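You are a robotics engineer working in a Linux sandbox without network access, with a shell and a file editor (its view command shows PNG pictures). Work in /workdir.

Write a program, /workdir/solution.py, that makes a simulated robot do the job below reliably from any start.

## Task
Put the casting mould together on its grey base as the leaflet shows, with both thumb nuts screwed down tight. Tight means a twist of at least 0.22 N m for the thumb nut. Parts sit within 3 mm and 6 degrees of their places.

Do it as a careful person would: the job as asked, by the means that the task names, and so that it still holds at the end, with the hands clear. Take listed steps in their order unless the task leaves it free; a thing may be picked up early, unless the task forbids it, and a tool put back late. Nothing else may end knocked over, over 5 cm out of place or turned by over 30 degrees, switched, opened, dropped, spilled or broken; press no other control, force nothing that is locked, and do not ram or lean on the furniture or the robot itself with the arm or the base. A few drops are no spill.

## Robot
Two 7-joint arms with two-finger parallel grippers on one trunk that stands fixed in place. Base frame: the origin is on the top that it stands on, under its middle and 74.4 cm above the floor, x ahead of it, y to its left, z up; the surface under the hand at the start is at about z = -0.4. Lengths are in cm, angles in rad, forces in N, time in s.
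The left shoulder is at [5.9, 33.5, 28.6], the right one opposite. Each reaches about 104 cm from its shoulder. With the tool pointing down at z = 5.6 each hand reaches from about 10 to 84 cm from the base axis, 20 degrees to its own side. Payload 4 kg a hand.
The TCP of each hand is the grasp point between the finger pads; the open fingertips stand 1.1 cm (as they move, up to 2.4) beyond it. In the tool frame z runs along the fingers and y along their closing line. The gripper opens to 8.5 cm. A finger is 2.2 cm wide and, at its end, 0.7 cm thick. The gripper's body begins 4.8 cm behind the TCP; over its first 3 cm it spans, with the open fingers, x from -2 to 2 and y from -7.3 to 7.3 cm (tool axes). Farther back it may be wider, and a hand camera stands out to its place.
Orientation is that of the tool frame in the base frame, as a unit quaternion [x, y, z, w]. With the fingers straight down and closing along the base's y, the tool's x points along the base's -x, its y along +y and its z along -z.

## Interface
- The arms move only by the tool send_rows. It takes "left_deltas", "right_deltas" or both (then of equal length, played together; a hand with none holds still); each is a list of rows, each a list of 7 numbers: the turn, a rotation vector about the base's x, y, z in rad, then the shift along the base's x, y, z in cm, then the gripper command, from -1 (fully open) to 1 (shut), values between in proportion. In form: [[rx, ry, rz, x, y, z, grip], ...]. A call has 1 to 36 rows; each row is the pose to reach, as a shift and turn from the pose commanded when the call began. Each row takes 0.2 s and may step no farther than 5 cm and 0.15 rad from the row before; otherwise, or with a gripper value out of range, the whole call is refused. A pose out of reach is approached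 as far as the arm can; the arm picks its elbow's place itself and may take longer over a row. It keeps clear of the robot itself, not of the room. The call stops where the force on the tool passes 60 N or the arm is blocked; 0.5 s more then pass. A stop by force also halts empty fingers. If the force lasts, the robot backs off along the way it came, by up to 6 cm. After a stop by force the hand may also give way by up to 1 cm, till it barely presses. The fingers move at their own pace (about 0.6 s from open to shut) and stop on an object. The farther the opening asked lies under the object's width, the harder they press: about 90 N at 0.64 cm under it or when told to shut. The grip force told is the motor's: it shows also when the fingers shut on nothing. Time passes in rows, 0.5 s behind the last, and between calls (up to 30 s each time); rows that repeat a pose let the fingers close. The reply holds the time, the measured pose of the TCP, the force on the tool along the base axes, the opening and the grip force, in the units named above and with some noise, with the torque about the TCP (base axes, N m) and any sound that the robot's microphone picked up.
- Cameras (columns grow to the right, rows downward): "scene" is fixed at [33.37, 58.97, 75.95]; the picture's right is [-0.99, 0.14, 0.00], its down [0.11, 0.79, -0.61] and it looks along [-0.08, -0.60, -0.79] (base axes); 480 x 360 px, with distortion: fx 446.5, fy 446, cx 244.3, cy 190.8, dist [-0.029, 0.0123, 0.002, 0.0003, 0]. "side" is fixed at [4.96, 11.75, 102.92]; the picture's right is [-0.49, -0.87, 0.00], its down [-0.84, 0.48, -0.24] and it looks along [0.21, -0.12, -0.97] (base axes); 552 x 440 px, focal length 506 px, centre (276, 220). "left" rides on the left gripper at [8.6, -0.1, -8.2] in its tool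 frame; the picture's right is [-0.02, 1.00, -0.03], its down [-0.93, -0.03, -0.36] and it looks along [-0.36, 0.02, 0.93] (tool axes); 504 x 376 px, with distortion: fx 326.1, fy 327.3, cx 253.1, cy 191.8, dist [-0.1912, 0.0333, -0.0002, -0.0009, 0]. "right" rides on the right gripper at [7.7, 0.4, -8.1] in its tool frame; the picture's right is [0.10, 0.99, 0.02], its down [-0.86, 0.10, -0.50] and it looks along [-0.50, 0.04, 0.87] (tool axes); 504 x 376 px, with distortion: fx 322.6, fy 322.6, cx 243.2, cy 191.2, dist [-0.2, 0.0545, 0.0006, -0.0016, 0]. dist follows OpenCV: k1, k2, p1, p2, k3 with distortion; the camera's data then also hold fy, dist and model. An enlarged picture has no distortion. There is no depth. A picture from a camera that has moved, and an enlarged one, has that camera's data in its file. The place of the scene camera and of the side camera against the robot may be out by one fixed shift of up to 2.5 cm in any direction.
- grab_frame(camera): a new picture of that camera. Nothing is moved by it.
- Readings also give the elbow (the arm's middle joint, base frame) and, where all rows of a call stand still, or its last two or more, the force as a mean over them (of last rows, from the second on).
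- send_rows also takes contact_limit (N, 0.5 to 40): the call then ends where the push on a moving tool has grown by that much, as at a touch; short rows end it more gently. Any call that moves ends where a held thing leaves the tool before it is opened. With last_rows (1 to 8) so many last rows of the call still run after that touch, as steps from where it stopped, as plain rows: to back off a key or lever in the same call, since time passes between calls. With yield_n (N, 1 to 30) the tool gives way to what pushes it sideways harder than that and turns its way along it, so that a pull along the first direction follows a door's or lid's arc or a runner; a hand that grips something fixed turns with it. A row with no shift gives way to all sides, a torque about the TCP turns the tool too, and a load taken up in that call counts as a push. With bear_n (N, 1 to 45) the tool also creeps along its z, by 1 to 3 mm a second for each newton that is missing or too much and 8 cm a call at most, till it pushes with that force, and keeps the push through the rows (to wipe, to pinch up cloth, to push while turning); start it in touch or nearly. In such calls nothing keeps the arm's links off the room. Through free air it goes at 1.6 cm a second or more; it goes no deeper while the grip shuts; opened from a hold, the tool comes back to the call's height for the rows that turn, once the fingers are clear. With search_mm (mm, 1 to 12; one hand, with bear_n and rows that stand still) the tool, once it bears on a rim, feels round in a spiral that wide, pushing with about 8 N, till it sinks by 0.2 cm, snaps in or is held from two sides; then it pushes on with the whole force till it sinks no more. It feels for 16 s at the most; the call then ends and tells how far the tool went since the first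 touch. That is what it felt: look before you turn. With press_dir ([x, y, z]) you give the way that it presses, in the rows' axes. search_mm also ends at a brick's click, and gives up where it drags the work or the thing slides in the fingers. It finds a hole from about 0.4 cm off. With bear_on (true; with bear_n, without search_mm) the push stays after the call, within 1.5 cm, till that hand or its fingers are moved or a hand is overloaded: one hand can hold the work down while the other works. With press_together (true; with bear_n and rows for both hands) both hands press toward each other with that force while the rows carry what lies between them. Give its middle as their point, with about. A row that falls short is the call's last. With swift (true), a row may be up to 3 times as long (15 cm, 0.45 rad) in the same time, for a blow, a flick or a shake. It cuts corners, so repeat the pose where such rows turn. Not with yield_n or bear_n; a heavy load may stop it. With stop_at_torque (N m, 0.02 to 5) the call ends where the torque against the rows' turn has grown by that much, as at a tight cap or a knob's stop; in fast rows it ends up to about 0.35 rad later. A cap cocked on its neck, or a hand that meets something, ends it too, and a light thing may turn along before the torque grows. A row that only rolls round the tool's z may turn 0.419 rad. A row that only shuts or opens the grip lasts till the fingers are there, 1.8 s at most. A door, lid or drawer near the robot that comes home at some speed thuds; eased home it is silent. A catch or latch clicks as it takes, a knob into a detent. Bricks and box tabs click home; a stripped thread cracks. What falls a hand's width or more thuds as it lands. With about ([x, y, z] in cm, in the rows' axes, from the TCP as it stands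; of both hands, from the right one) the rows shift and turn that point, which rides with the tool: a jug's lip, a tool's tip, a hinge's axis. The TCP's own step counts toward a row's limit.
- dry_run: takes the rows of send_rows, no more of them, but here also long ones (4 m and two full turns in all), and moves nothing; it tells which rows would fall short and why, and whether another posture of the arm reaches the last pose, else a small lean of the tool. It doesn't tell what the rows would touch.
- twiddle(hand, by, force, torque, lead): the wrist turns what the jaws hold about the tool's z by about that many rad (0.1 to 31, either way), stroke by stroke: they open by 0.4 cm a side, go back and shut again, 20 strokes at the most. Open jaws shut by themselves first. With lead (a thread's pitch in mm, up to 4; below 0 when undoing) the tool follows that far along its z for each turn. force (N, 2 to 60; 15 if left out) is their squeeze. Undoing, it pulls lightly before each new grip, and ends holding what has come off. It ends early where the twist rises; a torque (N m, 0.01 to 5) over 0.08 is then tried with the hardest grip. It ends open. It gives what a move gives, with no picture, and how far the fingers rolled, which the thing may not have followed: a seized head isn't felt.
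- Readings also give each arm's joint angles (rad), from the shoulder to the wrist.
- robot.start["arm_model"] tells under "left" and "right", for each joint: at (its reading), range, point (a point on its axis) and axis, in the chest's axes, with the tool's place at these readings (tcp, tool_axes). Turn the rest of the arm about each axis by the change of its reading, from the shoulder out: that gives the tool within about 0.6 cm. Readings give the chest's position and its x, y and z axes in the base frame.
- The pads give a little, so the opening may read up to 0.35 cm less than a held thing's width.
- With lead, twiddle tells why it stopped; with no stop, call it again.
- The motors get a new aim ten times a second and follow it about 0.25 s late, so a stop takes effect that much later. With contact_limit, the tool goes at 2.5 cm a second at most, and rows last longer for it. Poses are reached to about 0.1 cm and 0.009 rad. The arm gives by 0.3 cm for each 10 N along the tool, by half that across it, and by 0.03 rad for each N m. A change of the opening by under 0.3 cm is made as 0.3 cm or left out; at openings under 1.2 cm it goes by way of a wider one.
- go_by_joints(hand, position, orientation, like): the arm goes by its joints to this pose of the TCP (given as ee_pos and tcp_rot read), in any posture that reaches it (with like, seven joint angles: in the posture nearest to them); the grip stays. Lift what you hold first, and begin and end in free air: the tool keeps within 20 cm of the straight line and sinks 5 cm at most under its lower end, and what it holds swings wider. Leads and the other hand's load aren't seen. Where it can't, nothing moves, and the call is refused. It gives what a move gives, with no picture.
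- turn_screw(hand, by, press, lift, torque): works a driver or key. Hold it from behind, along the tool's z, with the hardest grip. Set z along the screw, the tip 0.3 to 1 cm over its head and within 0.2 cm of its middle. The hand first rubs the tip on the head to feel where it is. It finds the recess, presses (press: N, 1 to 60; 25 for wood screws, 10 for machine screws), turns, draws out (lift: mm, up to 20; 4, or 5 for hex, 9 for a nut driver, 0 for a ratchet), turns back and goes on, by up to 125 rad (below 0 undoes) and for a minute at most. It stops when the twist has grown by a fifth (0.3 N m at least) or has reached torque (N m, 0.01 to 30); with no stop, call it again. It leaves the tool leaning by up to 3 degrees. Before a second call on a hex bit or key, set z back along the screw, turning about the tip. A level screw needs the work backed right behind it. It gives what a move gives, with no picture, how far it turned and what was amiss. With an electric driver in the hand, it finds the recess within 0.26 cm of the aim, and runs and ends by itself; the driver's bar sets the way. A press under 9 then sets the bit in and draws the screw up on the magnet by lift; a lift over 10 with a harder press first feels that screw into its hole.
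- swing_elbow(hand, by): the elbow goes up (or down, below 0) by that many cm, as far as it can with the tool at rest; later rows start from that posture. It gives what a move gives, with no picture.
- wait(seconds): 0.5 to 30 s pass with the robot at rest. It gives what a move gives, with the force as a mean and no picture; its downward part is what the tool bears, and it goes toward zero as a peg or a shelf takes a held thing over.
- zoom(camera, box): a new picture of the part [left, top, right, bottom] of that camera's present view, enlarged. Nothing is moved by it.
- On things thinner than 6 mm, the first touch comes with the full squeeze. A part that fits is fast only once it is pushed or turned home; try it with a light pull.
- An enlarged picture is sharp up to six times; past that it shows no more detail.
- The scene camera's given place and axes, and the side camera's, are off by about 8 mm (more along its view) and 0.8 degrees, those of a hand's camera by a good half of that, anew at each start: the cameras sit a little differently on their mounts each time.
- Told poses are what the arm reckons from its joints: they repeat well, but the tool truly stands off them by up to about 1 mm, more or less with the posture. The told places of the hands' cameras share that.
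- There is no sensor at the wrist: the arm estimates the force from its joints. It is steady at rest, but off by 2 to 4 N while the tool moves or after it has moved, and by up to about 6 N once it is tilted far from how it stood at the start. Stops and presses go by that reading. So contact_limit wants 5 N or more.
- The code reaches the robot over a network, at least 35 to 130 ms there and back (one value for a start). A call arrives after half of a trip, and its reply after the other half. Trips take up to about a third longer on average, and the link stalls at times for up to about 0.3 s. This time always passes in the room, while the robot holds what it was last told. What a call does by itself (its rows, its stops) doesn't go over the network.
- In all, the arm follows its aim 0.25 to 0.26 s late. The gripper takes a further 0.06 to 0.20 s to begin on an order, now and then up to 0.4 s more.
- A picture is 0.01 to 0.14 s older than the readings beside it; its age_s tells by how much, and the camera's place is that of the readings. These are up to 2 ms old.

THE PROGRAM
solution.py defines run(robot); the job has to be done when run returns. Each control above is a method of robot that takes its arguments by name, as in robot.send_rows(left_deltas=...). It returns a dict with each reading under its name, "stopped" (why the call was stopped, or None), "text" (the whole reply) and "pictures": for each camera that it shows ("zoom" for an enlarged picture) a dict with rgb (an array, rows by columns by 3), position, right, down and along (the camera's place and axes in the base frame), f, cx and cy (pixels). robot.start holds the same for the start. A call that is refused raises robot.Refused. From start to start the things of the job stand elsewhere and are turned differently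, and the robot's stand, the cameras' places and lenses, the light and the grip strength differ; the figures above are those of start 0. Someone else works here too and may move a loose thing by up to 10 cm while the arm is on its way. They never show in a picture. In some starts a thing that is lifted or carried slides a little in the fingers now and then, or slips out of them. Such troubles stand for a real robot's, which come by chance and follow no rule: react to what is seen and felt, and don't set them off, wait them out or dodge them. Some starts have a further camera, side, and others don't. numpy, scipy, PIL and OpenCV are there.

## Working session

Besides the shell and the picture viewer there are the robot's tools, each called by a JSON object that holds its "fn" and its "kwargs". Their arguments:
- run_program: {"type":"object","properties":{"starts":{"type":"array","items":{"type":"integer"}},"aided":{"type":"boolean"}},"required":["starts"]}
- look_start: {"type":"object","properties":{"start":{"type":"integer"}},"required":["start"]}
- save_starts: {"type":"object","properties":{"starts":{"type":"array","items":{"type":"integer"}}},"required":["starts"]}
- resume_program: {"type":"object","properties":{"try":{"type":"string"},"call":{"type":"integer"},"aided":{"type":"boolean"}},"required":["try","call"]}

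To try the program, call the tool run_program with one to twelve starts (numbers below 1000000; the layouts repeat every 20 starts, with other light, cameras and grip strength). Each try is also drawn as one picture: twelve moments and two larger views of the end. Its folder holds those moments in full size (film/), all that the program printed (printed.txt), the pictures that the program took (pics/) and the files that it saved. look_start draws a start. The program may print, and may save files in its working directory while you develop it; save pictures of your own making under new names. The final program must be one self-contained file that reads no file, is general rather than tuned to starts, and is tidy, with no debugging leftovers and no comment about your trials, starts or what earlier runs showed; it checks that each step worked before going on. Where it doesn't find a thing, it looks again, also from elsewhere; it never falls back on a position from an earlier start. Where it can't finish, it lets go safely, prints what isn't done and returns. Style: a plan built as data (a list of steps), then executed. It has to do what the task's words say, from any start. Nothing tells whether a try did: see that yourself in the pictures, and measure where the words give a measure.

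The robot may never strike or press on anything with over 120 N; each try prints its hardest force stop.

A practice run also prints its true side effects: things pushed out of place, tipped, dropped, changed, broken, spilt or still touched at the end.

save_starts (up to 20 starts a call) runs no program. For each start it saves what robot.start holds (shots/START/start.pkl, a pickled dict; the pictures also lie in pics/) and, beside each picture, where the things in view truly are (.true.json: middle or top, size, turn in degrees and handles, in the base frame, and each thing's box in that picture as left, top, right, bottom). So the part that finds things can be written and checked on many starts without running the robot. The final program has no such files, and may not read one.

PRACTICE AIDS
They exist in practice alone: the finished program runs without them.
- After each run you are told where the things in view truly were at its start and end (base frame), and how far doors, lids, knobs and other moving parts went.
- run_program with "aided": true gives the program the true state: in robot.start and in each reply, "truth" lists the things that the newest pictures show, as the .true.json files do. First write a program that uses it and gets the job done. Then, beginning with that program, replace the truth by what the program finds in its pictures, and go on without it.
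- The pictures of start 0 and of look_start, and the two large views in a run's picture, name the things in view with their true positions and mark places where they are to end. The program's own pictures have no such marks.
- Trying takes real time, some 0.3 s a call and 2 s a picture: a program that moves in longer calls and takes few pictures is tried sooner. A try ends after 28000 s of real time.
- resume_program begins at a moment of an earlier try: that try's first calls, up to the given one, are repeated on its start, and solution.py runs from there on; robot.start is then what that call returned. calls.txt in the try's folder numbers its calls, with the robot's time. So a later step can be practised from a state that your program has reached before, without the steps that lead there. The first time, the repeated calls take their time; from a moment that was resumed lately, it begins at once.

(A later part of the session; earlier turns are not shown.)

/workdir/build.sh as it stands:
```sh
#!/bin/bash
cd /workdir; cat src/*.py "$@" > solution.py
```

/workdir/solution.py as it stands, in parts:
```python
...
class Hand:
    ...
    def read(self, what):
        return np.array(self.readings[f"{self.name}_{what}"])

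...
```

```bash
cd /workdir && cat src/f_scene.py
```

```text
# ---------------------------------------------------------------- the scene

@dataclass(eq=False)
class Part:
    """A thing on the table. Once it is fitted, `seat` is its pose in the base's frame."""
    kind: Kind
    shape: Shape
    pose: np.ndarray
    seat: np.ndarray = None
    astray: bool = False  # it has to be looked for, beginning at its pose

    def solids(self):
        return self.shape.solids(self.pose)

    def points(self):
        return apply(self.pose, self.shape.points)


class Scene:
    """What is known of the robot's surroundings."""

    def __init__(self, hands):
        self.stand = [column(0, 0, 5.5, (-2, 5.5)), column(0, 0, 4.3, (5, 10)),
                      box((-10, 6.5), (-3.3, 3.3), (8.5, 12.5)),
                      column(0, 0, 2.3, (0, 100)).at(shift(-1, 0, 11) @ turn(-0.3 * Y))]
        for x, y, _ in (hand.chain.points[0] for hand in hands):
            self.stand += [column(x, y, 4.8, (-2, 20)), column(x, y, 6.3, (20, 33.5)),
                           box((x - 5.4, x + 5.4), (y - 5.4, y + 5.4), (-2, 0.5)),
                           box((x - 7, x), (y - 2.8, y + 2.8), (-2, 11))]
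        self.table, self.scale, self.base = 0.0, 1.25, None
        self.shapes, self.parts, self.slots = {}, [], []
        self.furnish(turn(0.2 * Z) @ shift(46, 0, 0), (-36, 45), (3, 15))

    def furnish(self, mat, edges, leaflet):
        """Places the walls, the leaflet and the neighbour's things, which all go by the mat."""
        (right, left), (foot, middle) = edges, leaflet
        self.mat, self.edges = mat, edges
        sheet = box((0, 14), (-LEAFLET / 2 - 2, LEAFLET / 2 + 2), (0, 31))
        self.room = [solid.at(mat) for solid in (
            box((-120, 60), (right - 40, right - 3.2), (-80, 150)), box((23, 60), (-90, 120), (-80, 150)),
            box((-17, 6), (left + 1.5, left + 60), (0, 11.5)), box((-42, -17), (left + 1.5, left + 60), (0, 6)),
            sheet.at(shift(foot - 0.5, middle, 0) @ turn(0.42 * Y)))]

    def floor(self, height=0.0):
        return box((-60, 120), (-120, 120), (self.table - 30, self.table + height))

    def rack(self):
        k = self.scale
        return [box((-5.9 * k, 5.9 * k), (-2.0 * k, 2.0 * k), (0, RACK_TOP * k))
                .at(raised(slot, self.table - slot[2, 3])) for slot in self.slots]

    def things(self, without=()):
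        known = [self.base, *(part for part in self.parts if not part.astray)]
        return [solid for part in known if part and part not in without for solid in part.solids()]

    def solids(self, without=()):
        return self.stand + self.room + self.rack() + self.things(without)

    def all_of(self, kind):
        return [part for part in self.parts if part.kind is kind]

    def loose(self, kind):
        return [part for part in self.all_of(kind) if part.seat is None and not part.astray]

    def strays(self, kind):
        return [part for part in self.all_of(kind) if part.astray]

    def open_seats(self, kind):
        seats = [shift(np.multiply(seat[:3], self.scale)) @ turn(seat[3] * Z) for seat in seats_of(kind)]
        taken = [part.seat for part in self.all_of(kind) if part.seat is not None]
        return [seat for seat in seats if all(distance(seat, other) > 1 for other in taken)]

    def note(self, part, pose):
        """Notes where a part was seen, and whether that is in one of its seats."""
        part.pose, part.astray = pose, False
        for seat, twin in itertools.product(self.open_seats(part.kind), twins(part.kind)):
            place = self.base.pose @ seat @ twin
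            play = difference(place, pose)
            screwed = min(play[2], 0) * (part.kind is NUT)
            if abs(play[5]) < 0.2 and alike(part.kind, raised(place, screwed), pose, 0.25, 0.09):
                part.pose, part.seat = moved(raised(place, screwed), play * (1, 1, 0, 0, 0, 1)), seat
                return

    def built(self):
        return [self.base] + [part for part in self.parts if part.seat is not None]

    def mould(self):
        """The base and all that is fitted to it, as one shape."""
        placed = [(part.shape, inverse(self.base.pose) @ part.pose) for part in self.built()]
        return Shape(np.vstack([shape.edges(pose) for shape, pose in placed]),
                     [solid for shape, pose in placed for solid in shape.solids(pose)])

    def move_mould(self, pose):
        motion = pose @ inverse(self.base.pose)
        for part in self.built():
            part.pose = motion @ part.pose

    def spots(self, part, attitude=np.eye(4)):
        """Free places where a part can be put down in that attitude, the handiest first."""
        half = np.abs(attitude[:3, :3]) @ part.shape.half
        if part.kind.plate and half[1] < 1:
            free = [slot for slot in self.slots if clearance(np.array([[*slot[:3, 3], 1]]), self.things()) > 0]
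            return [raised(slot, half[2] - part.shape.half[2]) @ attitude
                    for slot in sorted(free, key=lambda slot: -slot[0, 3])[:3]]
        solids, radius = self.solids(), np.linalg.norm(half[:2])
        places = [np.array([x, y, self.table + half[2]]) for x in range(12, 42, 3) for y in range(-30, 30, 3)]
        room = [(clearance(np.array([[*place, radius]]), solids, 6.0), place) for place in places]
        room.sort(key=lambda pair: 0.15 * np.linalg.norm(pair[1][:2] - (30, -4)) - pair[0])
        return [shift(place) @ turn(yaw * Z) @ attitude
                for gap, place in room[:3] if gap > 0.5 for yaw in (0, 3 * PI / 4)]

    def gap_under(self, nut):
        return (inverse(self.base.pose) @ nut.pose)[2, 3] - (COLLAR_TOP + NUT_HALF) * self.scale

    def guides(self, shape, seat):
        """The fitted parts whose grooves or notches a plate runs in."""
        balls = skin(shape.solids(seat), 0.5)
        return [part for part in self.built()[1:] if clearance(balls, part.shape.solids(part.seat)) < 0.15]


# ---------------------------------------------------------------- planning moves

CARRY_HEIGHT = 11.5
LEVERS = np.array([3, 3, 3, 3, 2, 2, 1])  # how much each joint moves the tool
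TILTS = np.radians([0, 15, -15, 30, -30, 45, -45, 58, -58])
Stance = namedtuple("Stance", "cost pose joints")
# The hand gets at a part's place from a hover, by way of a gate, and from there against `way`.
Access = namedtuple("Access", "cost hover gate way place")
Grasp = namedtuple("Grasp", "cost hand part grip width access")
Meeting = namedtuple("Meeting", "cost give take")
NO_STANCE = Stance(np.inf, None, None)


def cheapest(options, default=None):
    return min((option for option in options if option and option.cost < np.inf),
               key=lambda option: option.cost, default=default)


def nearest(accesses, joints):
    """The best of the accesses for an arm that comes from these joint angles."""
    return cheapest(a._replace(cost=a.cost + 0.2 * np.abs(a.hover.joints - joints).max()) for a in accesses)


def crowding(gap, least, ample):
    """The cost of passing things at this gap."""
    return np.inf if gap < least else 2 * max(ample - gap, 0) / (ample - least)


def along_pads(tool, direction):
    return unit(direction - (direction @ tool[:3, 1]) * tool[:3, 1])


def grip_for(pinch, tilt, shape, scale, ups):
    """The tool's pose in the part's frame for a pinch, leant about the closing line; None if it can't hold.

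    The fingertips keep off the surface on which the part rests with one of `ups` pointing up.
    """
    width = pinch.width * scale
    tip = scaled(pinch.pose, scale) @ turn(tilt * Y) @ shift((0.85 - 0.6 * abs(np.sin(tilt))) * Z)
    for up in ups:
        heights, way = shape.points @ up, along_pads(tip, up)
        corners = apply(tip, np.c_[rectangle(1.1, width / 2 + 0.7), np.zeros(4)])
        lack = heights.min() + min(0.2, np.ptp(heights) / 4) - (corners @ up).min()
        tip = shift(max(lack, 0) * way / max(way @ up, 0.3)) @ tip
    pad = [(x, width / 2 - 0.02, -z) for x in np.linspace(-0.8, 0.8, 5) for z in np.linspace(0.2, 1.8, 5)]
    if min(b.gap(apply(tip, np.array(pad))).min() for b in shape.boxes) > 0:
        return None
    return tip @ shift(-fingertip(width) * Z)


class Pilot:
    """Finds ways for the arms that keep clear of things, and moves them there."""

    def __init__(self, hands, scene):
        self.hands, self.scene = hands, scene
        self.random = np.random.default_rng(0)
        self.tried = []  # gates that were used; a further attempt prefers others

    def other(self, hand):
        return self.hands[hand is self.hands[0]]

    def rest(self, hand):
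        """The joint angles in which an arm is out of the other one's way."""
        heading = 1.0 if hand.name == "left" else yaw_of(self.scene.mat) + 0.2
        return np.array([hand.chain.axes[0, 2] * heading, -0.1, 0, 1.6, 0, 1.55, np.clip(hand.joints[6], -2.8, 2.8)])

    def arm(self, hand, joints):
        """Solids round an arm, with a margin."""
        joints = np.atleast_2d(joints)
        tool = np.array([(0, 0, -1, 4), (0, 4, -6, 3.5), (0, -4, -6, 3.5), (*hand.mount[:3, 3], 3.5)])
        balls = np.vstack([hand.chain.balls(joints), carried(hand.chain.tools(joints), tool)])
        return [column(x, y, r + 1.5, (z - r - 1, z + r + 1)) for x, y, z, r in balls]

    def obstacles(self, hand, without=()):
        """What a hand has to keep clear of while the other arm is at rest."""
        return self.scene.solids(without) + self.arm(self.other(hand), self.rest(self.other(hand)))

    def stance(self, hand, start, end, solids):
        """The best posture at `start` from which the tool can go straight to `end`."""
        (first, cost), (last, more) = hand.chain.postures(start), hand.chain.postures(end)
        costs = np.maximum(cost, more) + np.where(np.abs(first - last).max(1) < 1.0, 0, np.inf)
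        best = NO_STANCE
        for i in np.argsort(costs):
            if costs[i] < best.cost:
                gap = clearance(hand.chain.balls(np.array([first[i], last[i]])), solids)
                best = cheapest([best, Stance(costs[i] + crowding(gap, 0.5, 3), start, first[i])], NO_STANCE)
        return best

    def viewpoint(self, hand, poses, solids=None):
        """The stance, among tool poses, that is safe and soonest reached."""
        solids = (solids or self.obstacles(hand)) + [self.scene.floor(8)]
        balls = hand.balls(WIDEST, 2.0)
        stances = [self.stance(hand, pose, pose, solids) for pose in poses
                   if clearance(carried([pose], balls), solids) > 2]
        return cheapest(s._replace(cost=s.cost + 0.5 * np.abs(s.joints - hand.joints).max())
                        for s in stances if s.cost < np.inf)

    def vantage(self, hand, target, flaw, arm):
        """The best stance from which a camera sees the target past the other arm.

        flaw() gives the cost of the direction from the target to the camera.
        """
        def cost_of(eye):
            ray = unit(eye - target)
            line = np.c_[np.linspace(target + 4 * ray, eye, 14), np.zeros(14)]
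            gap = min(clearance(line[4:], arm), clearance(line, self.scene.stand + self.scene.room) + 1)
            return 2 * crowding(gap, -1, 3) + flaw(ray)

        camera = hand.pose @ hand.mount
        if unit(apply(inverse(camera), target))[2] > 0.95 and cost_of(camera[:3, 3]) < 1:
            if 26 < np.linalg.norm(camera[:3, 3] - target) < 50:
                return Stance(0, hand.pose, hand.joints)
        eyes = [target + reach * apply(turn(heading * Z) @ turn(-slope * Y), X)
                for reach, slope, count in ((34, 0.6, 16), (42, 0.8, 16), (36, 1.1, 10), (36, 1.4, 4))
                for heading in np.arange(count) * 2 * PI / count]
        best = NO_STANCE
        for cost, eye in sorted(((cost_of(eye), eye) for eye in eyes), key=lambda pair: pair[0]):
            if cost + 0.6 < best.cost:
                stance = self.viewpoint(hand, hand.facing(eye, target), self.scene.solids() + arm)
                if stance and clearance(self.sweep(hand, stance.joints, stance.joints), arm) > 2:
                    blocked = clearance(self.sweep(hand, hand.joints, stance.joints), arm) < 1
                    cost += stance.cost + 0.5 * abs(stance.joints[0] - self.rest(hand)[0]) + 3 * blocked
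                    best = cheapest([best, stance._replace(cost=cost)])
        return best

    def look(self, target, flaw):
        """Points the camera of an empty hand at a target; gives that hand, or None."""
        stances = {hand: self.vantage(hand, target, flaw, self.arm(self.other(hand), self.rest(self.other(hand))))
                   for hand in self.hands if not hand.load}
        hand = min(stances, key=lambda hand: stances[hand].cost)
        if stances[hand].cost == np.inf:
            return None
        hand.grip(WIDEST)
        self.go(hand, stances[hand])
        return hand

    def watch(self, hand, part, grip):
        """Brings the other hand's camera to where it sees, from the side, the place that this hand visits."""
        watcher, place = self.other(hand), hand.visit.place
        target = place[:3, 3] + 2 * Z
        down = self.stance(hand, place @ grip, hand.pose, [])
        arm = self.arm(hand, [hand.joints] + [down.joints] * (down.joints is not None))
        own = unit((place @ grip @ hand.mount)[:3, 3] - target)

        def flaw(ray):
            edge_on = part.kind.plate * max(0.5 - abs(ray @ place[:3, 1]), 0)
            return 12 * (max(ray @ own - 0.6, 0) + edge_on) + 3 * max(ray[2] - 0.65, 0)

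        stance = self.vantage(watcher, target, flaw, arm)
        if stance.cost < np.inf:
            watcher.grip(WIDEST)
            self.travel(watcher, stance)

    def access(self, hand, shape, place, grip, fingers, rise, solids):
        """How the hand gets at a part in a place, with the gate so far (a vector) from it; or None."""
        tool = place @ grip
        if tool[2, 2] > -0.45 or clearance(carried([tool], fingers), [self.scene.floor()]) < 0.1:
            return None
        hover = self.stance(hand, self.hover_over(shape, place, tool, rise), tool, solids)
        if hover.cost == np.inf:
            return None
        path = [shift(rise * t) @ tool for t in (0, 0.5, 1)]
        path += [moved(path[2], difference(path[2], hover.pose) * t) for t in (0.3, 0.65, 1)]
        cost = (hover.cost + 1.5 * np.arccos(min(-tool[2, 2], 1))
                + 2 * sum(distance(gate, path[2]) < 1.5 and angle(gate, path[2]) < 0.3 for gate in self.tried)
                + crowding(clearance(carried(path, fingers), solids, 1.0), 0.15, 1.0)
                + crowding(clearance(carried(path[3:], skin(shape.solids(inverse(grip)), 1.0)), solids, 0.6), 0, 0.6))
        return Access(cost, hover, path[2], unit(rise), place) if cost < np.inf else None

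    def hover_over(self, shape, place, tool, rise):
        out = Z - tool[:3, 2]
        climb = self.scene.table + CARRY_HEIGHT - apply(place, shape.points)[:, 2].min() - rise[2]
        return shift(rise + out / out[2] * max(climb, 1)) @ tool

    def picks(self, hand, part, pinch, tilt, ups):
        """The grasps by which a hand can take a part where it lies."""
        width = pinch.width * self.scene.scale
        solids, fingers = self.obstacles(hand, [part]), hand.balls(width + GAPE, 0.7)
        for place in (part.pose @ twin for twin in twins(part.kind)):
            grip = grip_for(pinch, tilt, part.shape, self.scene.scale, [place[2, :3], *ups])
            if grip is not None:
                access = self.access(hand, part.shape, place, grip, fingers, 3 * along_pads(place @ grip, Z), solids)
                if access:
                    cost = access.cost + 0.1 * np.abs(access.hover.joints - hand.joints).max()
                    yield Grasp(cost, hand, part, grip, width, access)

    def puts(self, hand, part, grip, width, places, rise):
        """The accesses by which a hand can bring a part, so gripped, to one of the places."""
        solids, fingers = self.obstacles(hand, [part]), hand.balls(width + GAPE, 0.7)
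        return [access for place, twin in itertools.product(places, twins(part.kind))
                if (access := self.access(hand, part.shape, place @ twin, grip, fingers, rise * Z, solids))]

    def put(self, hand, places, rise):
        """The best access for the part in a hand, or None."""
        return nearest(self.puts(hand, hand.load, hand.hold, hand.width, places, rise), hand.joints)

    def grasp(self, parts, places, rise, tilts=TILTS):
        """The best grasp that takes one of the parts to one of the places, or None."""
        best = None
        for tilt, hand, pinch, part in itertools.product(tilts, self.hands, parts[0].kind.pinches, parts):
            if best and best.cost < 3 * abs(tilt) + 0.6:
                continue
            puts = {}
            for grasp in self.picks(hand, part, pinch, tilt, [Z]):
                if not best or grasp.cost < best.cost:
                    key = tuple(grasp.grip[:3, 3].round(1))
                    if key not in puts:
                        puts[key] = self.puts(hand, part, grasp.grip, grasp.width, places, rise)
                    if put := nearest(puts[key], grasp.access.hover.joints):
                        best = cheapest([best, grasp._replace(cost=grasp.cost + put.cost)])
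        return best

    def salvage(self, parts):
        """The best grasp on fallen parts, if possible one from which the other hand can take over; or None."""
        kind = parts[0].kind
        choices = itertools.product(self.hands, parts, kind.pinches + FALLEN_PLATE * kind.plate,
                                    np.radians(np.arange(-60, 61, 15) if kind.plate else np.arange(-180, 180, 15)))
        grasps = sorted((grasp for choice in choices for grasp in self.picks(*choice, [])), key=lambda g: g.cost)
        return next((g for g in grasps if any(self.takeovers(g.hand, g.part, g.grip, g.width))), cheapest(grasps))

    def takeovers(self, giver, part, hold, held_width):
        """The grasps by which the other hand can take, upright, a part that is held so."""
        taker = self.other(giver)
        gripper = finger_boxes(held_width) + finger_boxes(held_width + GAPE)
        gripper += [column(x, y, r, (z - r, z + r)) for x, y, z, r in giver.body()]
        solids = [solid.at(hold @ shift(-back * Z)) for solid in gripper for back in (0, 3, 7)]
        for pinch, tilt in itertools.product(part.kind.pinches, TILTS):
            upright, width = grip_for(pinch, tilt, part.shape, self.scene.scale, [Z]), pinch.width * self.scene.scale
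            if upright is not None:
                balls = carried([upright @ shift(-back * Z) for back in (0, 3, 7)], taker.balls(width + GAPE, 0.9))
                grasp = cheapest(Grasp(crowding(clearance(carried([twin], balls), solids, 1.5), 0.25, 1.5),
                                       taker, part, twin @ upright, width, None) for twin in twins(part.kind))
                if grasp:
                    yield grasp

    def meeting(self, giver, places, rise):
        """The giver's access and the taker's grasp for passing a part from hand to hand; or None."""
        taker, part, solids = self.other(giver), giver.load, self.scene.solids([giver.load])
        solids.append(self.scene.floor(8))

        def worth(grasp):
            puts = self.puts(taker, part, grasp.grip, grasp.width, places, rise)
            return grasp.cost + min([put.cost for put in puts] + [10 + grasp.grip[2, 2]])

        def straight(hand, place, grip):
            tool = place @ grip
            outward = tool[1, 2] * BOTH[HANDS.index(hand.name)]
            if tool[2, 2] > 0.4 or outward > 0.3 or clearance(carried([tool], hand.balls(WIDEST, 2.0)), solids) < 2:
                return None
            hover = self.stance(hand, tool @ shift(-11 * Z), tool, solids)
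            return cheapest([Access(hover.cost, hover, tool @ shift(-4 * Z), -tool[:3, 2], place)])

        for grasp in sorted(self.takeovers(giver, part, giver.hold, giver.width), key=worth)[:4]:
            meetings = []
            for attitude in Rotation.random(1500, self.random).as_rotvec():
                place = shift(self.random.uniform((22, -15, 14), (42, 20, 42))) @ turn(attitude)
                if (give := straight(giver, place, giver.hold)) and (take := straight(taker, place, grasp.grip)):
                    gap = clearance(taker.chain.balls(take.hover.joints), self.arm(giver, give.hover.joints), 8)
                    cost = give.cost + take.cost + crowding(gap, 2, 8) + 0.08 * place[2, 3]
                    meetings.append(Meeting(cost, give, grasp._replace(access=take)))
            if meeting := cheapest(meetings):
                return meeting
        return None

    def enter(self, hand, access):
        """Takes a hand to the hover of an access."""
        self.tried.append(access.gate)
        self.go(hand, access.hover)
        hand.visit = access

    def go(self, hand, stance):
        """Takes an arm to a stance; the other one first makes room, if it has to."""
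        other = self.other(hand)
        lower = [shift(0, 0, -6), shift(0, 0, -12)]
        balls = np.vstack([self.sweep(hand, hand.joints, stance.joints),
                           carried(lower, self.sweep(hand, stance.joints, stance.joints))])
        if clearance(balls, self.arm(other, other.joints)) < 2.5:
            self.park(other)
        self.travel(hand, stance)

    def park(self, hand):
        joints = self.rest(hand)
        pose = hand.chain.tools(joints[None])[0]
        if distance(pose, hand.pose) > 3:
            self.travel(hand, Stance(0, pose, joints))

    def sweep(self, hand, start, end):
        """Balls that cover an arm and its load on the way from one posture to another."""
        joints = np.linspace(start, end, int(np.ceil(np.abs((end - start) * LEVERS).max() / 0.2)) + 1)
        balls = hand.balls(hand.opening, 2.0)
        if hand.load:
            balls = np.vstack([balls, skin(hand.load.shape.solids(inverse(hand.hold)), 1.5)])
        return np.vstack([hand.chain.balls(joints), carried(hand.chain.tools(joints), balls)])

    def route(self, hand, end):
        """The postures by way of which an arm gets to another; free ways are grown from both ends."""
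        other, start = self.other(hand), hand.joints
        solids = self.scene.solids([hand.load]) + self.arm(other, other.joints) + [self.scene.floor(7)]
        margin = min(clearance(self.sweep(hand, joints, joints), solids, 2.4) for joints in (start, end)) - 0.4

        def free(one, two):
            return clearance(self.sweep(hand, one, two), solids, margin) >= margin

        if free(start, end):
            return []
        sides = [[start]], [[end]]
        for attempt in range(1200):
            margin = min(margin, 2.4 - attempt / 600)
            one, two = (side[self.random.integers(len(side))][-1] for side in sides)
            swerve = self.random.normal(0, 1, 7) * self.random.uniform(0.05, 0.3 + attempt / 2000)
            via = np.clip(one + self.random.uniform() * (two - one) + swerve, *(hand.chain.limits * 0.95).T)
            if via[3] < 0.4 or not free(via, via):
                continue
            links = []
            for side in sides:
                others = sorted(side[1:], key=lambda way: np.linalg.norm((way[-1] - via) * LEVERS))
                way = next((way for way in side[:1] + others[:2] if free(way[-1], via)), None)
                if way:
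                    side.append(way + [via])
                    links.append(way[1:])
            if len(links) == 2:
                return links[0] + [via] + links[1][::-1]
        raise Setback(f"the {hand.name} arm found no free way")

    def travel(self, hand, stance):
        if np.abs(stance.joints - hand.joints).max() < 0.002:
            return
        for joints in self.route(hand, stance.joints):
            hand.swing(hand.chain.tools(joints[None])[0], joints)
        hand.swing(stance.pose, stance.joints)
```

```bash
cd /workdir && cat src/e_find.py dev/tail_log.py dev/tail_drop.py dev/lg.sh
```

```text
# ---------------------------------------------------------------- calibration

def calibrate(sightings, scale):
    """The base's pose, the kit's scale and each camera's correction.

    A sighting is (hand, told camera pose, base pose in that camera for the given scale).
    """
    def unpack(x):
        return (shift(x[:3]) @ turn(x[3] * Z), x[4],
                {name: moved(np.eye(4), x[5 + 6 * i:11 + 6 * i]) for i, name in enumerate(HANDS)})

    def misses(x):
        base, size, corrections = unpack(x)
        errors = [x[5:] / np.repeat([0.6, 0.01, 0.6, 0.01, 0.04], 3)]
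        for name, told, seen in sightings:
            arm_error = shift(BOTH[HANDS.index(name)] * x[17:])
            errors.append(difference(base, arm_error @ told @ corrections[name] @ scaled(seen, size / scale))
                          / (0.035, 0.035, 0.02, 0.003, 0.003, 0.0015))
        return np.concatenate(errors)

    first = sightings[0][1] @ sightings[0][2]
    guess = np.r_[first[:3, 3], yaw_of(first), scale, np.zeros(15)]
    return unpack(least_squares(misses, guess, loss="soft_l1", x_scale="jac").x)


# ---------------------------------------------------------------- finding things

WORKSPACE = np.array([(-18.0, -58.0), (64.0, 66.0)])
LEAFLET = 43.0


class FlatView:
    """Pictures taken from one place, laid onto an area of a plane."""

    def __init__(self, pictures, plane, cell, area):
        self.cell = cell
        xs, ys = (np.arange(low, high, cell) for low, high in np.transpose(area))
        self.points = apply(plane, np.dstack([*np.meshgrid(xs, ys), np.zeros((len(ys), len(xs)))]))
        self.rgb = np.zeros(self.points.shape, np.float32)
        self.seen = np.zeros(self.points.shape[:2], bool)
        for picture in pictures:
            pixels = picture.project(self.points)
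            inside = picture.contains(pixels, 1)
            softness = 0.35 * cell * picture.focal[0] / apply(inverse(plane), picture.eye)[2]
            self.rgb[inside] = lookup(cv2.GaussianBlur(picture.rgb, (0, 0), softness), pixels)[inside]
            self.seen |= inside
        inner = cv2.erode(self.seen.astype(np.uint8), np.ones((3, 3)))
        self.field = cv2.GaussianBlur(edge_field(self.rgb, 4.0) * inner[..., None], (0, 0), 0.8)

    def matches(self, shape, poses, level, colour=None, least=0.22):
        """(score, pose) of the places where the shape's edges at that level show, best first."""
        half = int(shape.reach / self.cell) + 2
        span = np.arange(-half, half + 1) * self.cell
        grid = np.dstack([*np.meshgrid(span, span), np.full((len(span),) * 2, level - 0.05)])
        tinted = None if colour is None else colour.mask(self.rgb).astype(np.float32)
        best, which = np.zeros(self.seen.shape, np.float32), np.zeros(self.seen.shape, int)
        for index, pose in enumerate(poses):
            points, tangents, _ = shape.contour(pose, 1e4 * Z)
            on_top = np.abs(points[:, 2] - level) < 0.2
            cells = np.round(points[on_top, :2] / self.cell).astype(int) + half
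            stencil = np.zeros((len(span), len(span), 2), np.float32)
            np.add.at(stencil, (cells[:, 1], cells[:, 0]), -doubled(tangents[on_top]) / len(cells))
            score = sum(cv2.filter2D(self.field[..., i], -1, stencil[..., i], borderType=0) for i in (0, 1))
            if colour is not None:
                face = np.min([b.gap(grid.reshape(-1, 3)) for b in shape.solids(pose)], 0) < 0
                face = (face / max(face.sum(), 1)).reshape(grid.shape[:2]).astype(np.float32)
                score *= np.minimum(1.5 * cv2.filter2D(tinted, -1, face, borderType=0), 1)
            which[score > best] = index
            best = np.maximum(best, score)
        apart = np.ones((2 * int(1.5 / self.cell) + 1,) * 2)
        peaks = np.argwhere((best == cv2.dilate(best, apart)) & (best > least))
        found = [(best[row, col], shift(*self.points[row, col, :2], 0) @ poses[which[row, col]])
                 for row, col in peaks]
        return sorted(found, key=lambda match: -match[0])


def area_around(point, reach):
    return np.clip([point[:2] - reach, point[:2] + reach], *WORKSPACE)


def spun(pose, turns, step):
    """The pose at all yaws that look different."""
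    count = int(np.ceil(2 * PI / turns / step)) if turns else 1
    return [turn(2 * PI / max(turns, 1) * i / count * Z) @ pose for i in range(count)]


def twins(kind):
    """The turns that leave a part looking the same."""
    spins = [turn(2 * PI * i / (kind.turns or 16) * Z) for i in range(kind.turns or 16)]
    return spins + [FLIP @ spin for spin in spins if kind.reversible]


def alike(kind, one, other, shift_by, turn_by):
    """Whether two poses of a part differ by less than so much."""
    if distance(one, other) > shift_by:
        return False
    if not kind.turns:
        return one[:3, 2] @ other[:3, 2] > np.cos(turn_by)
    return any(angle(one @ twin, other) < turn_by for twin in twins(kind))


def standing_matches(kind, shape, pictures, height, area):
    """(score, pose) of the places where a part may stand upright with its middle at that height."""
    level, radius = height + shape.half[2], np.linalg.norm(shape.half[:2])
    cell = np.clip(radius / 30, 0.12, 0.3)
    view = FlatView(pictures, shift(level * Z), cell, area)
    return view.matches(shape, spun(shift(height * Z), kind.turns, 2 * cell / radius), level, kind.colour)


def tumbled_matches(kind, shape, picture, place, known, size=128):
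    """Rough poses, in any attitude, at which a part may lie near a place, best first.

    `known` are points on the edges of other things; these edges are left out.
    """
    cell, eye = np.clip(shape.reach / 16, 0.17, 0.5), picture.eye
    planes = [pointing(place + lift * unit(eye - place), eye) @ shift(-(X + Y) * cell * size / 2)
              for lift in (0, 2.5, 5, 7.5)]
    layers = []
    for plane in planes:
        view = FlatView([picture], plane, cell, [(0, 0), (cell * (size - 0.5),) * 2])
        local, apex = apply(inverse(plane), known), apply(inverse(plane), eye)
        x, y, _ = (apex + (local - apex) * apex[2] / (apex[2] - local[:, 2:])).T / cell
        free = np.histogram2d(y, x, [np.arange(size + 1) - 0.5] * 2)[0] == 0
        free = cv2.GaussianBlur(free.astype(np.float32), (0, 0), 0.7) ** 2
        layers.append([*(view.field.transpose(2, 0, 1) * free), 0.3 * kind.colour.mask(view.rgb)])
    spectra, found = rfft2(np.float32(layers)), []
    rolls, surface = spun(np.eye(4), 1, 2 * cell / shape.reach), skin(shape.boxes, 2 * cell)[:, :3]
    for lean in np.arange(0, 1.6 if kind.turns else 3.2, PI / 14):
        for spin in spun(np.eye(4), kind.turns, 0.24 / max(np.sin(lean), 0.01)):
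            attitude = turn(lean * X) @ spin
            points, tangents, weights = shape.contour(attitude, 1e4 * Z)
            stencils = np.zeros((len(rolls), size, size, 3), np.float32)
            for roll, stencil in zip(rolls, stencils):
                x, y, _ = np.round(apply(roll, points) / cell).astype(int).T
                wanted = -doubled(apply(roll, tangents)) * weights[:, None]
                np.add.at(stencil[..., :2], (y, x), wanted / np.linalg.norm(wanted, axis=1).sum())
                x, y, _ = np.round(apply(roll @ attitude, surface) / cell).astype(int).T
                np.add.at(stencil[..., 2], (y, x), 1 / len(x))
            products = np.einsum("rijc,pcij->rpij", rfft2(stencils, axes=(1, 2)).conj(), spectra)
            for roll, scores in zip(rolls, irfft2(products)):
                index, y, x = np.unravel_index(scores.argmax(), scores.shape)
                middle = planes[index] @ shift(x * cell, y * cell, 0)
                slant = np.cross(Z, unit(apply(inverse(middle), eye)))
                found.append((scores.max(), middle @ turn(slant) @ roll @ attitude))
    return [pose for _, pose in sorted(found, key=lambda match: -match[0])]


def spot_base(stops, height):
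    """The base's rough pose and scale, from groups of pictures with a place each."""
    found = []
    for pictures in stops:
        view = FlatView(pictures, shift(height * Z), 0.25, area_around(pictures[0].eye, 36))
        for scale in np.arange(1.0, 1.5, 0.05):
            shape = Shape(*base_model(), scale)
            found += [(*match, scale, shape, pictures)
                      for match in view.matches(shape, spun(shift(height * Z), 2, 0.08), height)[:1]]
    fits = [(fit(shape, pose, pictures, (0.6, 0.6, 1.2, 0, 0, 0.06)), scale)
            for _, pose, scale, shape, pictures in sorted(found, key=lambda match: -match[0])[:3]]
    return max(fits, key=lambda pair: pair[0].support, default=(Fit(None), 1))


def grey_of(base, scale, picture):
    """The colour that the base's grey top has in a picture."""
    points = apply(base, np.c_[circle(6.1 * scale), np.zeros(48)])
    return np.median(lookup(picture.rgb, picture.project(points[picture.shows(points)])[None])[0], 0)


def spot_mat(stops, table):
    """The mat's frame (on its far edge), its extent along that edge, and the leaflet's place."""
    views = [FlatView(pictures, shift(table * Z), 0.5, WORKSPACE) for pictures in stops]
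    points = views[0].points
    clear = [view.seen & ~np.any([f.hides(points.reshape(-1, 3), pictures[0].eye, 0.3)
                                  for f in pictures[0].fingers], 0).reshape(view.seen.shape)
             for view, pictures in zip(views, stops)]
    votes = sum(MAT.mask(view.rgb) & seen for view, seen in zip(views, clear))
    mask = cv2.morphologyEx((votes > 0.4 * sum(clear)).astype(np.uint8), cv2.MORPH_OPEN, np.ones((3, 3)))
    _, labels = cv2.connectedComponents(mask)
    mat = points[labels == 1 + np.bincount(labels.ravel(), minlength=2)[1:].argmax()]
    if len(mat) < 4000:
        raise Setback("the mat was not found")
    hull = cv2.convexHull(mat[:, :2].astype(np.float32))[:, 0]
    frames = [turn(yaw * Z) for yaw in np.arange(-0.5, 0.5, 0.005)]
    frame = min(frames, key=lambda f: np.ptp(hull @ f[:2, :2], axis=0).prod())
    (_, right), (far, left) = np.percentile(apply(inverse(frame), mat)[:, :2], (0.2, 99.8), axis=0)
    frame = frame @ shift(far, 0, table)

    x, y, _ = np.concatenate([apply(inverse(frame), points[seen]) for seen in clear]).T
    red, _, blue = np.concatenate([view.rgb[seen] for view, seen in zip(views, clear)]).T
    paleness, beyond = blue / (red + 1), (x > 0.7) & (x < 13) & (y > right) & (y < left)
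    paper = np.sign(paleness - np.mean(np.percentile(paleness[beyond], (25, 85)))) * beyond
    middle, foot = max(itertools.product(np.arange(right, left), np.arange(1, 9, 0.5)),
                       key=lambda place: paper[(abs(y - place[0]) < LEAFLET / 2) & (x > place[1])].sum())
    return frame, (right, left), (foot, middle)


# ======== DEV ONLY
import pickle, traceback, sys, os, time
np.set_printoptions(suppress=True, linewidth=200, precision=3)
_S = dict(n=0, t=0.0, k=0, W=None, keep=[])
def log(*a): open('log.txt', 'a').write('%d %.0f ' % (_S['n'], _S['t']) + ' '.join(map(str, a)) + '\n')
def f2(v, d=2): return ','.join(('%.' + str(d) + 'f') % x for x in np.ravel(v))
_call = Hand.call
def _logged(self, control, **a):
    _S['n'] += 1
    try: r = _call(self, control, **a)
    except Exception as e:
        log('RAISED', control, f2(self.pose[:3, 3]), 'w %.2f' % self.opening); raise
    _S['t'] = r.get('t', _S['t']); _S['stopped'] = r['stopped']
    if control == 'zoom': _S['z'] = _S.get('z', -1) + 1; return r
    o = {k: v for k, v in a.items() if k not in ('hand', 'position', 'orientation', 'like') and 'deltas' not in k}
    rows = a.get(self.name + '_deltas')
    extra = [l for l in r['text'].split('\n') if not l.startswith(('left_', 'right_', 't:', 'chest')) and l.strip()]
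    log(' ', self.name[0].upper(), control[:5], ('%dx %s' % (len(rows), f2(rows[-1][3:6]))) if rows else '', o or '', '->', f2(self.pose[:3, 3]),
        'F', f2(self.read('contact_force'), 0), 'w %.2f g %.0f' % (self.opening, self.read('grasp_force')),
        ('q ' + f2(self.joints) + ' dq %.2f' % np.abs(self.joints - a['like']).max()) if 'like' in a else '', 'T ' + f2(self.read('ft_torque')) if o else '', ' | '.join(extra)[:700])
    return r
Hand.call = _logged
def _overlay(shape, pose, p, others, text, pre='o'):
    t = Trace(shape, pose, p, others, pose); im = np.ascontiguousarray(p.raw.copy())
    for u, w in zip(t.pixels, t.weights): cv2.circle(im, tuple((u * 16).astype(int)), 14, (255, 0, 0) if w == 1 else (0, 255, 0), -1, cv2.LINE_AA, 4)
    cv2.putText(im, text, (4, 18), 0, .6, (255, 255, 0), 2)
    _S['k'] += 1; cv2.imwrite(pre + '%04d_%03d.jpg' % (_S['n'], _S['k']), im[..., ::-1], [1, 85])
_pinit = Picture.__init__
def _pinit2(self, *a, **k): _pinit(self, *a, **k); self.z = _S.get('z', -1)
Picture.__init__ = _pinit2
_winit = Worker.__init__
RESUME = None
def _winit2(self, robot):
    _S['W'] = self
    if RESUME:
        class R: start = pickle.load(open('/workdir/runs/%s/start.pkl' % RESUME[0], 'rb'))
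        _winit(self, R); _restore(self, pickle.load(open('/workdir/runs/%s/snap_%d.pkl' % RESUME, 'rb'))); _S['n'] = RESUME[1]; self.eyes.survey = lambda: None
        for h in self.hands: h.robot = robot
    else: R = robot; _winit(self, robot)
    pickle.dump(dict(R.start), open('start.pkl', 'wb'))
Worker.__init__ = _winit2
_fit = fit
def fit(shape, pose, pictures, slack, others=(), pivot=None):
    f = _fit(shape, pose, pictures, slack, others, pivot); fr = sys._getframe(1)
    if fr.f_code.co_name == 'refit': fr = fr.f_back
    fn = fr.f_code.co_name
    if fn in ('spot', 'spot_base', '<listcomp>', 'calibrate', 'tumble'): return f
    sc = _S['W'].scene; name = next((k.name for k, s in sc.shapes.items() if s is shape), 'M').split()[-1]
    d = difference(pose, f.pose); R = pivot[:3, :3] if fn == 'check_held' and pivot is not None else np.eye(3) if name == 'M' else pose[:3, :3]
    log('fit', fn.replace('mould_pictures', pictures[0].hand.name[0]), name, '%.2f/%.2f' % (f.support, f.share), 'd', f2(d[:3] @ R * 100, 0), f2(d[3:] @ R * 1000, 0))
    for p in pictures: _overlay(shape, f.pose, p, others, '%d %s %.2f' % (_S['n'], name, f.support))
    _S['keep'].append(dict(n=_S['n'], name=next((k.name for k, s in sc.shapes.items() if s is shape), 'M'), fn=fn, prior=pose, pose=f.pose, slack=slack, pivot=pivot, others=[tuple(b) for b in others], scale=sc.scale, support=f.support,
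        pics=[dict(z=p.z, cam=p.pose, told=p.told, focal=p.focal, centre=p.centre, fingers=[tuple(b) for b in p.fingers], balance=p.hand.balance, tool=p.hand.tool_in(p)) for p in pictures]))
    return f
_sink = Hand.sink
def _sink2(self, goal, *a, **k):
    r = _sink(self, goal, *a, **k); log('SINK', f2(difference(goal, self.pose)[:3] * 100, 0), 'stop' if _S['stopped'] else '', 'F', f2(self.read('contact_force'), 0)); return r
Hand.sink = _sink2
def _gs(g): return 'none' if not g else '%s cost %.2f (%.2f) tilt %.0f w %.1f from %s' % (g.hand.name, g.cost, g.access.cost, np.degrees(np.arccos(np.clip(-g.grip[2, 2], -1, 1))), g.width, f2(g.access.place[:3, 3], 1))
def _wrap(cls, name, text):
    old = getattr(cls, name)
    def new(self, *a, **k):
        t = time.process_time(); r = old(self, *a, **k); log(text(self, r, *a), 'cpu %.1f' % (time.process_time() - t)); return r
    setattr(cls, name, new)
def _ps(P): return 'none' if P is None else f2(P[:3, 3]) + ' up ' + f2(P[2, :3])
_wrap(Pilot, 'grasp', lambda s, g, parts, *a: 'GRASP %s %s' % (parts[0].kind.name, _gs(g)))
_wrap(Pilot, 'salvage', lambda s, g, parts, *a: 'SALVAGE %s %s' % (parts[0].kind.name, _gs(g)))
_wrap(Pilot, 'put', lambda s, r, *a: 'PUT ' + ('%.2f %s' % (r.cost, f2(r.place[:3, 3], 1)) if r else 'none'))
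_wrap(Pilot, 'meeting', lambda s, r, *a: 'MEET ' + ('%.2f %s' % (r.cost, _gs(r.take)) if r else 'none'))
_wrap(Eyes, 'leads', lambda s, r, part, pic, place: 'LEADS %s at %s: %d %s' % (part.kind.name, f2(place[:2], 0), len(r), _ps(r[0]) if r else ''))
_wrap(Eyes, 'confirm', lambda s, r, *a: 'CONFIRM %s %s' % (_ps(r), ' '.join('%.2f/%.2f/%.0f' % f[1:] for f, *_ in _S['tb'][-2:] if len(_[1]) > 1)))
_wrap(Eyes, 'check_nut', lambda s, r, *a: 'NUTGAP %.3f' % r)
_tumble = Eyes.tumble; _S['tb'] = []
def _tumble2(self, part, pose, pictures):
    f = _tumble(self, part, pose, pictures); _S['tb'] = _S['tb'][-3:] + [(f, part, pictures)]; return f
Eyes.tumble = _tumble2
def _pd(p): return dict(z=p.z, cam=p.pose, told=p.told, focal=p.focal, centre=p.centre, fingers=[tuple(b) for b in p.fingers], balance=p.hand.balance, tool=p.hand.tool_in(p))
_confirm = Eyes.confirm
def _confirm2(self, part, leads):
    r = _confirm(self, part, leads); f, _, pictures = max(_S['tb'][-2:], key=lambda t: t[0].evidence)
    for p in pictures: _overlay(part.shape, f.pose, p, self.scene.solids([part]), '%d confirm %.2f %s' % (_S['n'], f.support, r is not None), 'c')
    pickle.dump(dict(state=_state(), part=self.scene.parts.index(part), leads=leads, pics=[_pd(p) for p in pictures], result=r), open('confirm_%d.pkl' % _S['n'], 'wb'))
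    return r
Eyes.confirm = _confirm2
_leads = Eyes.leads
def _leads2(self, part, pic, place):
    pickle.dump(dict(state=_state(), part=self.scene.parts.index(part), place=place, pic=_pd(pic)), open('leads_%d.pkl' % _S['n'], 'wb'))
    return _leads(self, part, pic, place)
Eyes.leads = _leads2
def _state():
    w = _S['W']; sc = w.scene
    return dict(hands=[dict(correction=h.correction, balance=h.balance, hold=h.hold, width=h.width, asked=h.asked, load=h.load and sc.parts.index(h.load) + 1) for h in w.hands], readings={k: v for k, v in w.hands[0].readings.items() if k.startswith(HANDS)},
        table=sc.table, scale=sc.scale, base=sc.base.pose, lost=sc.base.astray, mat=_S.get('mat'), slots=list(sc.slots), parts=[(p.kind.name, p.pose, p.seat, p.astray) for p in sc.parts])
def _restore(w, S):
    sc = w.scene; sc.table, sc.scale, sc.slots = S['table'], S['scale'], S['slots']; sc.furnish(*S['mat'])
    sc.base = Part(None, Shape(*base_model(), sc.scale), S['base'], None, S['lost']); sc.shapes = {kind: Shape(*kind.model(), sc.scale) for kind in KINDS}; K = {k.name: k for k in KINDS}
    sc.parts = [Part(K[n], sc.shapes[K[n]], *rest) for n, *rest in S['parts']]
    for h, d in zip(w.hands, S['hands']):
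        h.__dict__.update(d); h.load = sc.parts[d['load'] - 1] if d['load'] else None; h.readings.update(S['readings']); h.aim = h.pose
_stock = Worker.take_stock
def _stock2(self, kind):
    pickle.dump(_state(), open('snap_%d.pkl' % _S['n'], 'wb')); _stock(self, kind)
Worker.take_stock = _stock2
_route = Pilot.route
def _route2(self, *a):
    t = time.process_time(); r = _route(self, *a)
    if r: log('ROUTE', len(r), 'cpu %.1f' % (time.process_time() - t))
    return r
Pilot.route = _route2
_spot = Eyes.spot
def _spot2(self, kind, stops, *a, **k):
    t = time.process_time(); r = _spot(self, kind, stops, *a, **k)
    log('SPOT', kind.name, [f2(p.pose[:3, 3], 1) for p in self.scene.loose(kind)], 'k %.4f table %.2f cpu %.1f' % (self.scene.scale, self.scene.table, time.process_time() - t)); return r
Eyes.spot = _spot2
_furnish = Scene.furnish
def _furnish2(self, *a): _furnish(self, *a); _S['mat'] = a
Scene.furnish = _furnish2
_survey = Eyes.survey
def _survey2(self):
    _survey(self); pickle.dump(dict(mat=_S['mat'], nuts=[p.pose[:2, 3] for p in self.scene.loose(NUT)]), open('layout.pkl', 'wb'))
Eyes.survey = _survey2
_sinit = Setback.__init__
def _sinit2(self, *a): _sinit(self, *a); log('SETBACK', *a)
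Setback.__init__ = _sinit2
_run = run
def run(robot):
    try: _run(robot)
    except Exception: log(traceback.format_exc()); print('EXC', traceback.format_exc()[-120:])
    pickle.dump(_S['keep'], open('fits.pkl', 'wb')); log('END cpu %.0f' % time.process_time())


# fault injection: let go of a share of the carried parts on the way
DROP = dict(p=0.45, most=2); _swing = Hand.swing; _dropped = {}
def _swing2(self, goal, joints):
    if 'rng' not in _S: _S['rng'] = np.random.default_rng(int(abs(self.told_mount[0, 3]) * 1e6) + DROP.get('seed', 0))
    rng, part = _S['rng'], self.load
    if part and self.pose[2, 2] < -0.6 and _dropped.get(part.kind.name, 0) < DROP['most'] and rng.random() < DROP.get(part.kind.name, DROP['p']):
        _dropped[part.kind.name] = _dropped.get(part.kind.name, 0) + 1
        t = rng.choice([0.03, rng.random(), 0.97], p=[.2, .7, .1]); q = self.joints + t * (joints - self.joints); P = self.chain.tools(q[None])[0]; _swing(self, P, q)
        v = difference(P, goal); v = np.r_[unit(v[:3]) * min(np.linalg.norm(v[:3]) / 4, rng.uniform(0.3, 3)), 0, 0, 0]
        log('DROP', part.kind.name, f2(part.pose[:3, 3], 1)); self.load = None; self.asked = self.width + 0.4
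        self.send(np.outer([.5, 1.5, 2.5, 3.5], v)); self.grip(0); self.load = part; self.send(np.zeros((1, 6)))
    _swing(self, goal, joints)
Hand.swing = _swing2
#!/bin/bash
# lg.sh run from to [pattern]
awk -v a=$2 -v b=$3 '$1>=a && $1<=b' /workdir/runs/$1/log.txt | sed -E "s/(right|left) joints allow[^]]*\]( \| )?//; s/'contact_limit': /cl/; s/check_//; s/d\(tool\)/d/; s/send_ //; s/  +/ /g; s/stops so far: [0-9]+( \| )?//; s/; the commanded pose is now the measured one//" | grep -E "${4:-.}" | cut -c1-${5:-200}
```

```bash
cd /workdir && ./build.sh dev/tail_log.py && python3 -c "import ast;ast.parse(open('solution.py').read())" && ls runs | tail -20; df -h /workdir | tail -1
```

```text
007_start10
007_start11
007_start15
007_start3
007_start7
008_start0
008_start3
008_start7
009_start0
010_start0
012_start0
012_start1
012_start2
012_start3
012_start4
012_start6
013_start0
014_start0
015_start0
016_start0
/dev/vda        252G  2.2G   79G   3% /
```

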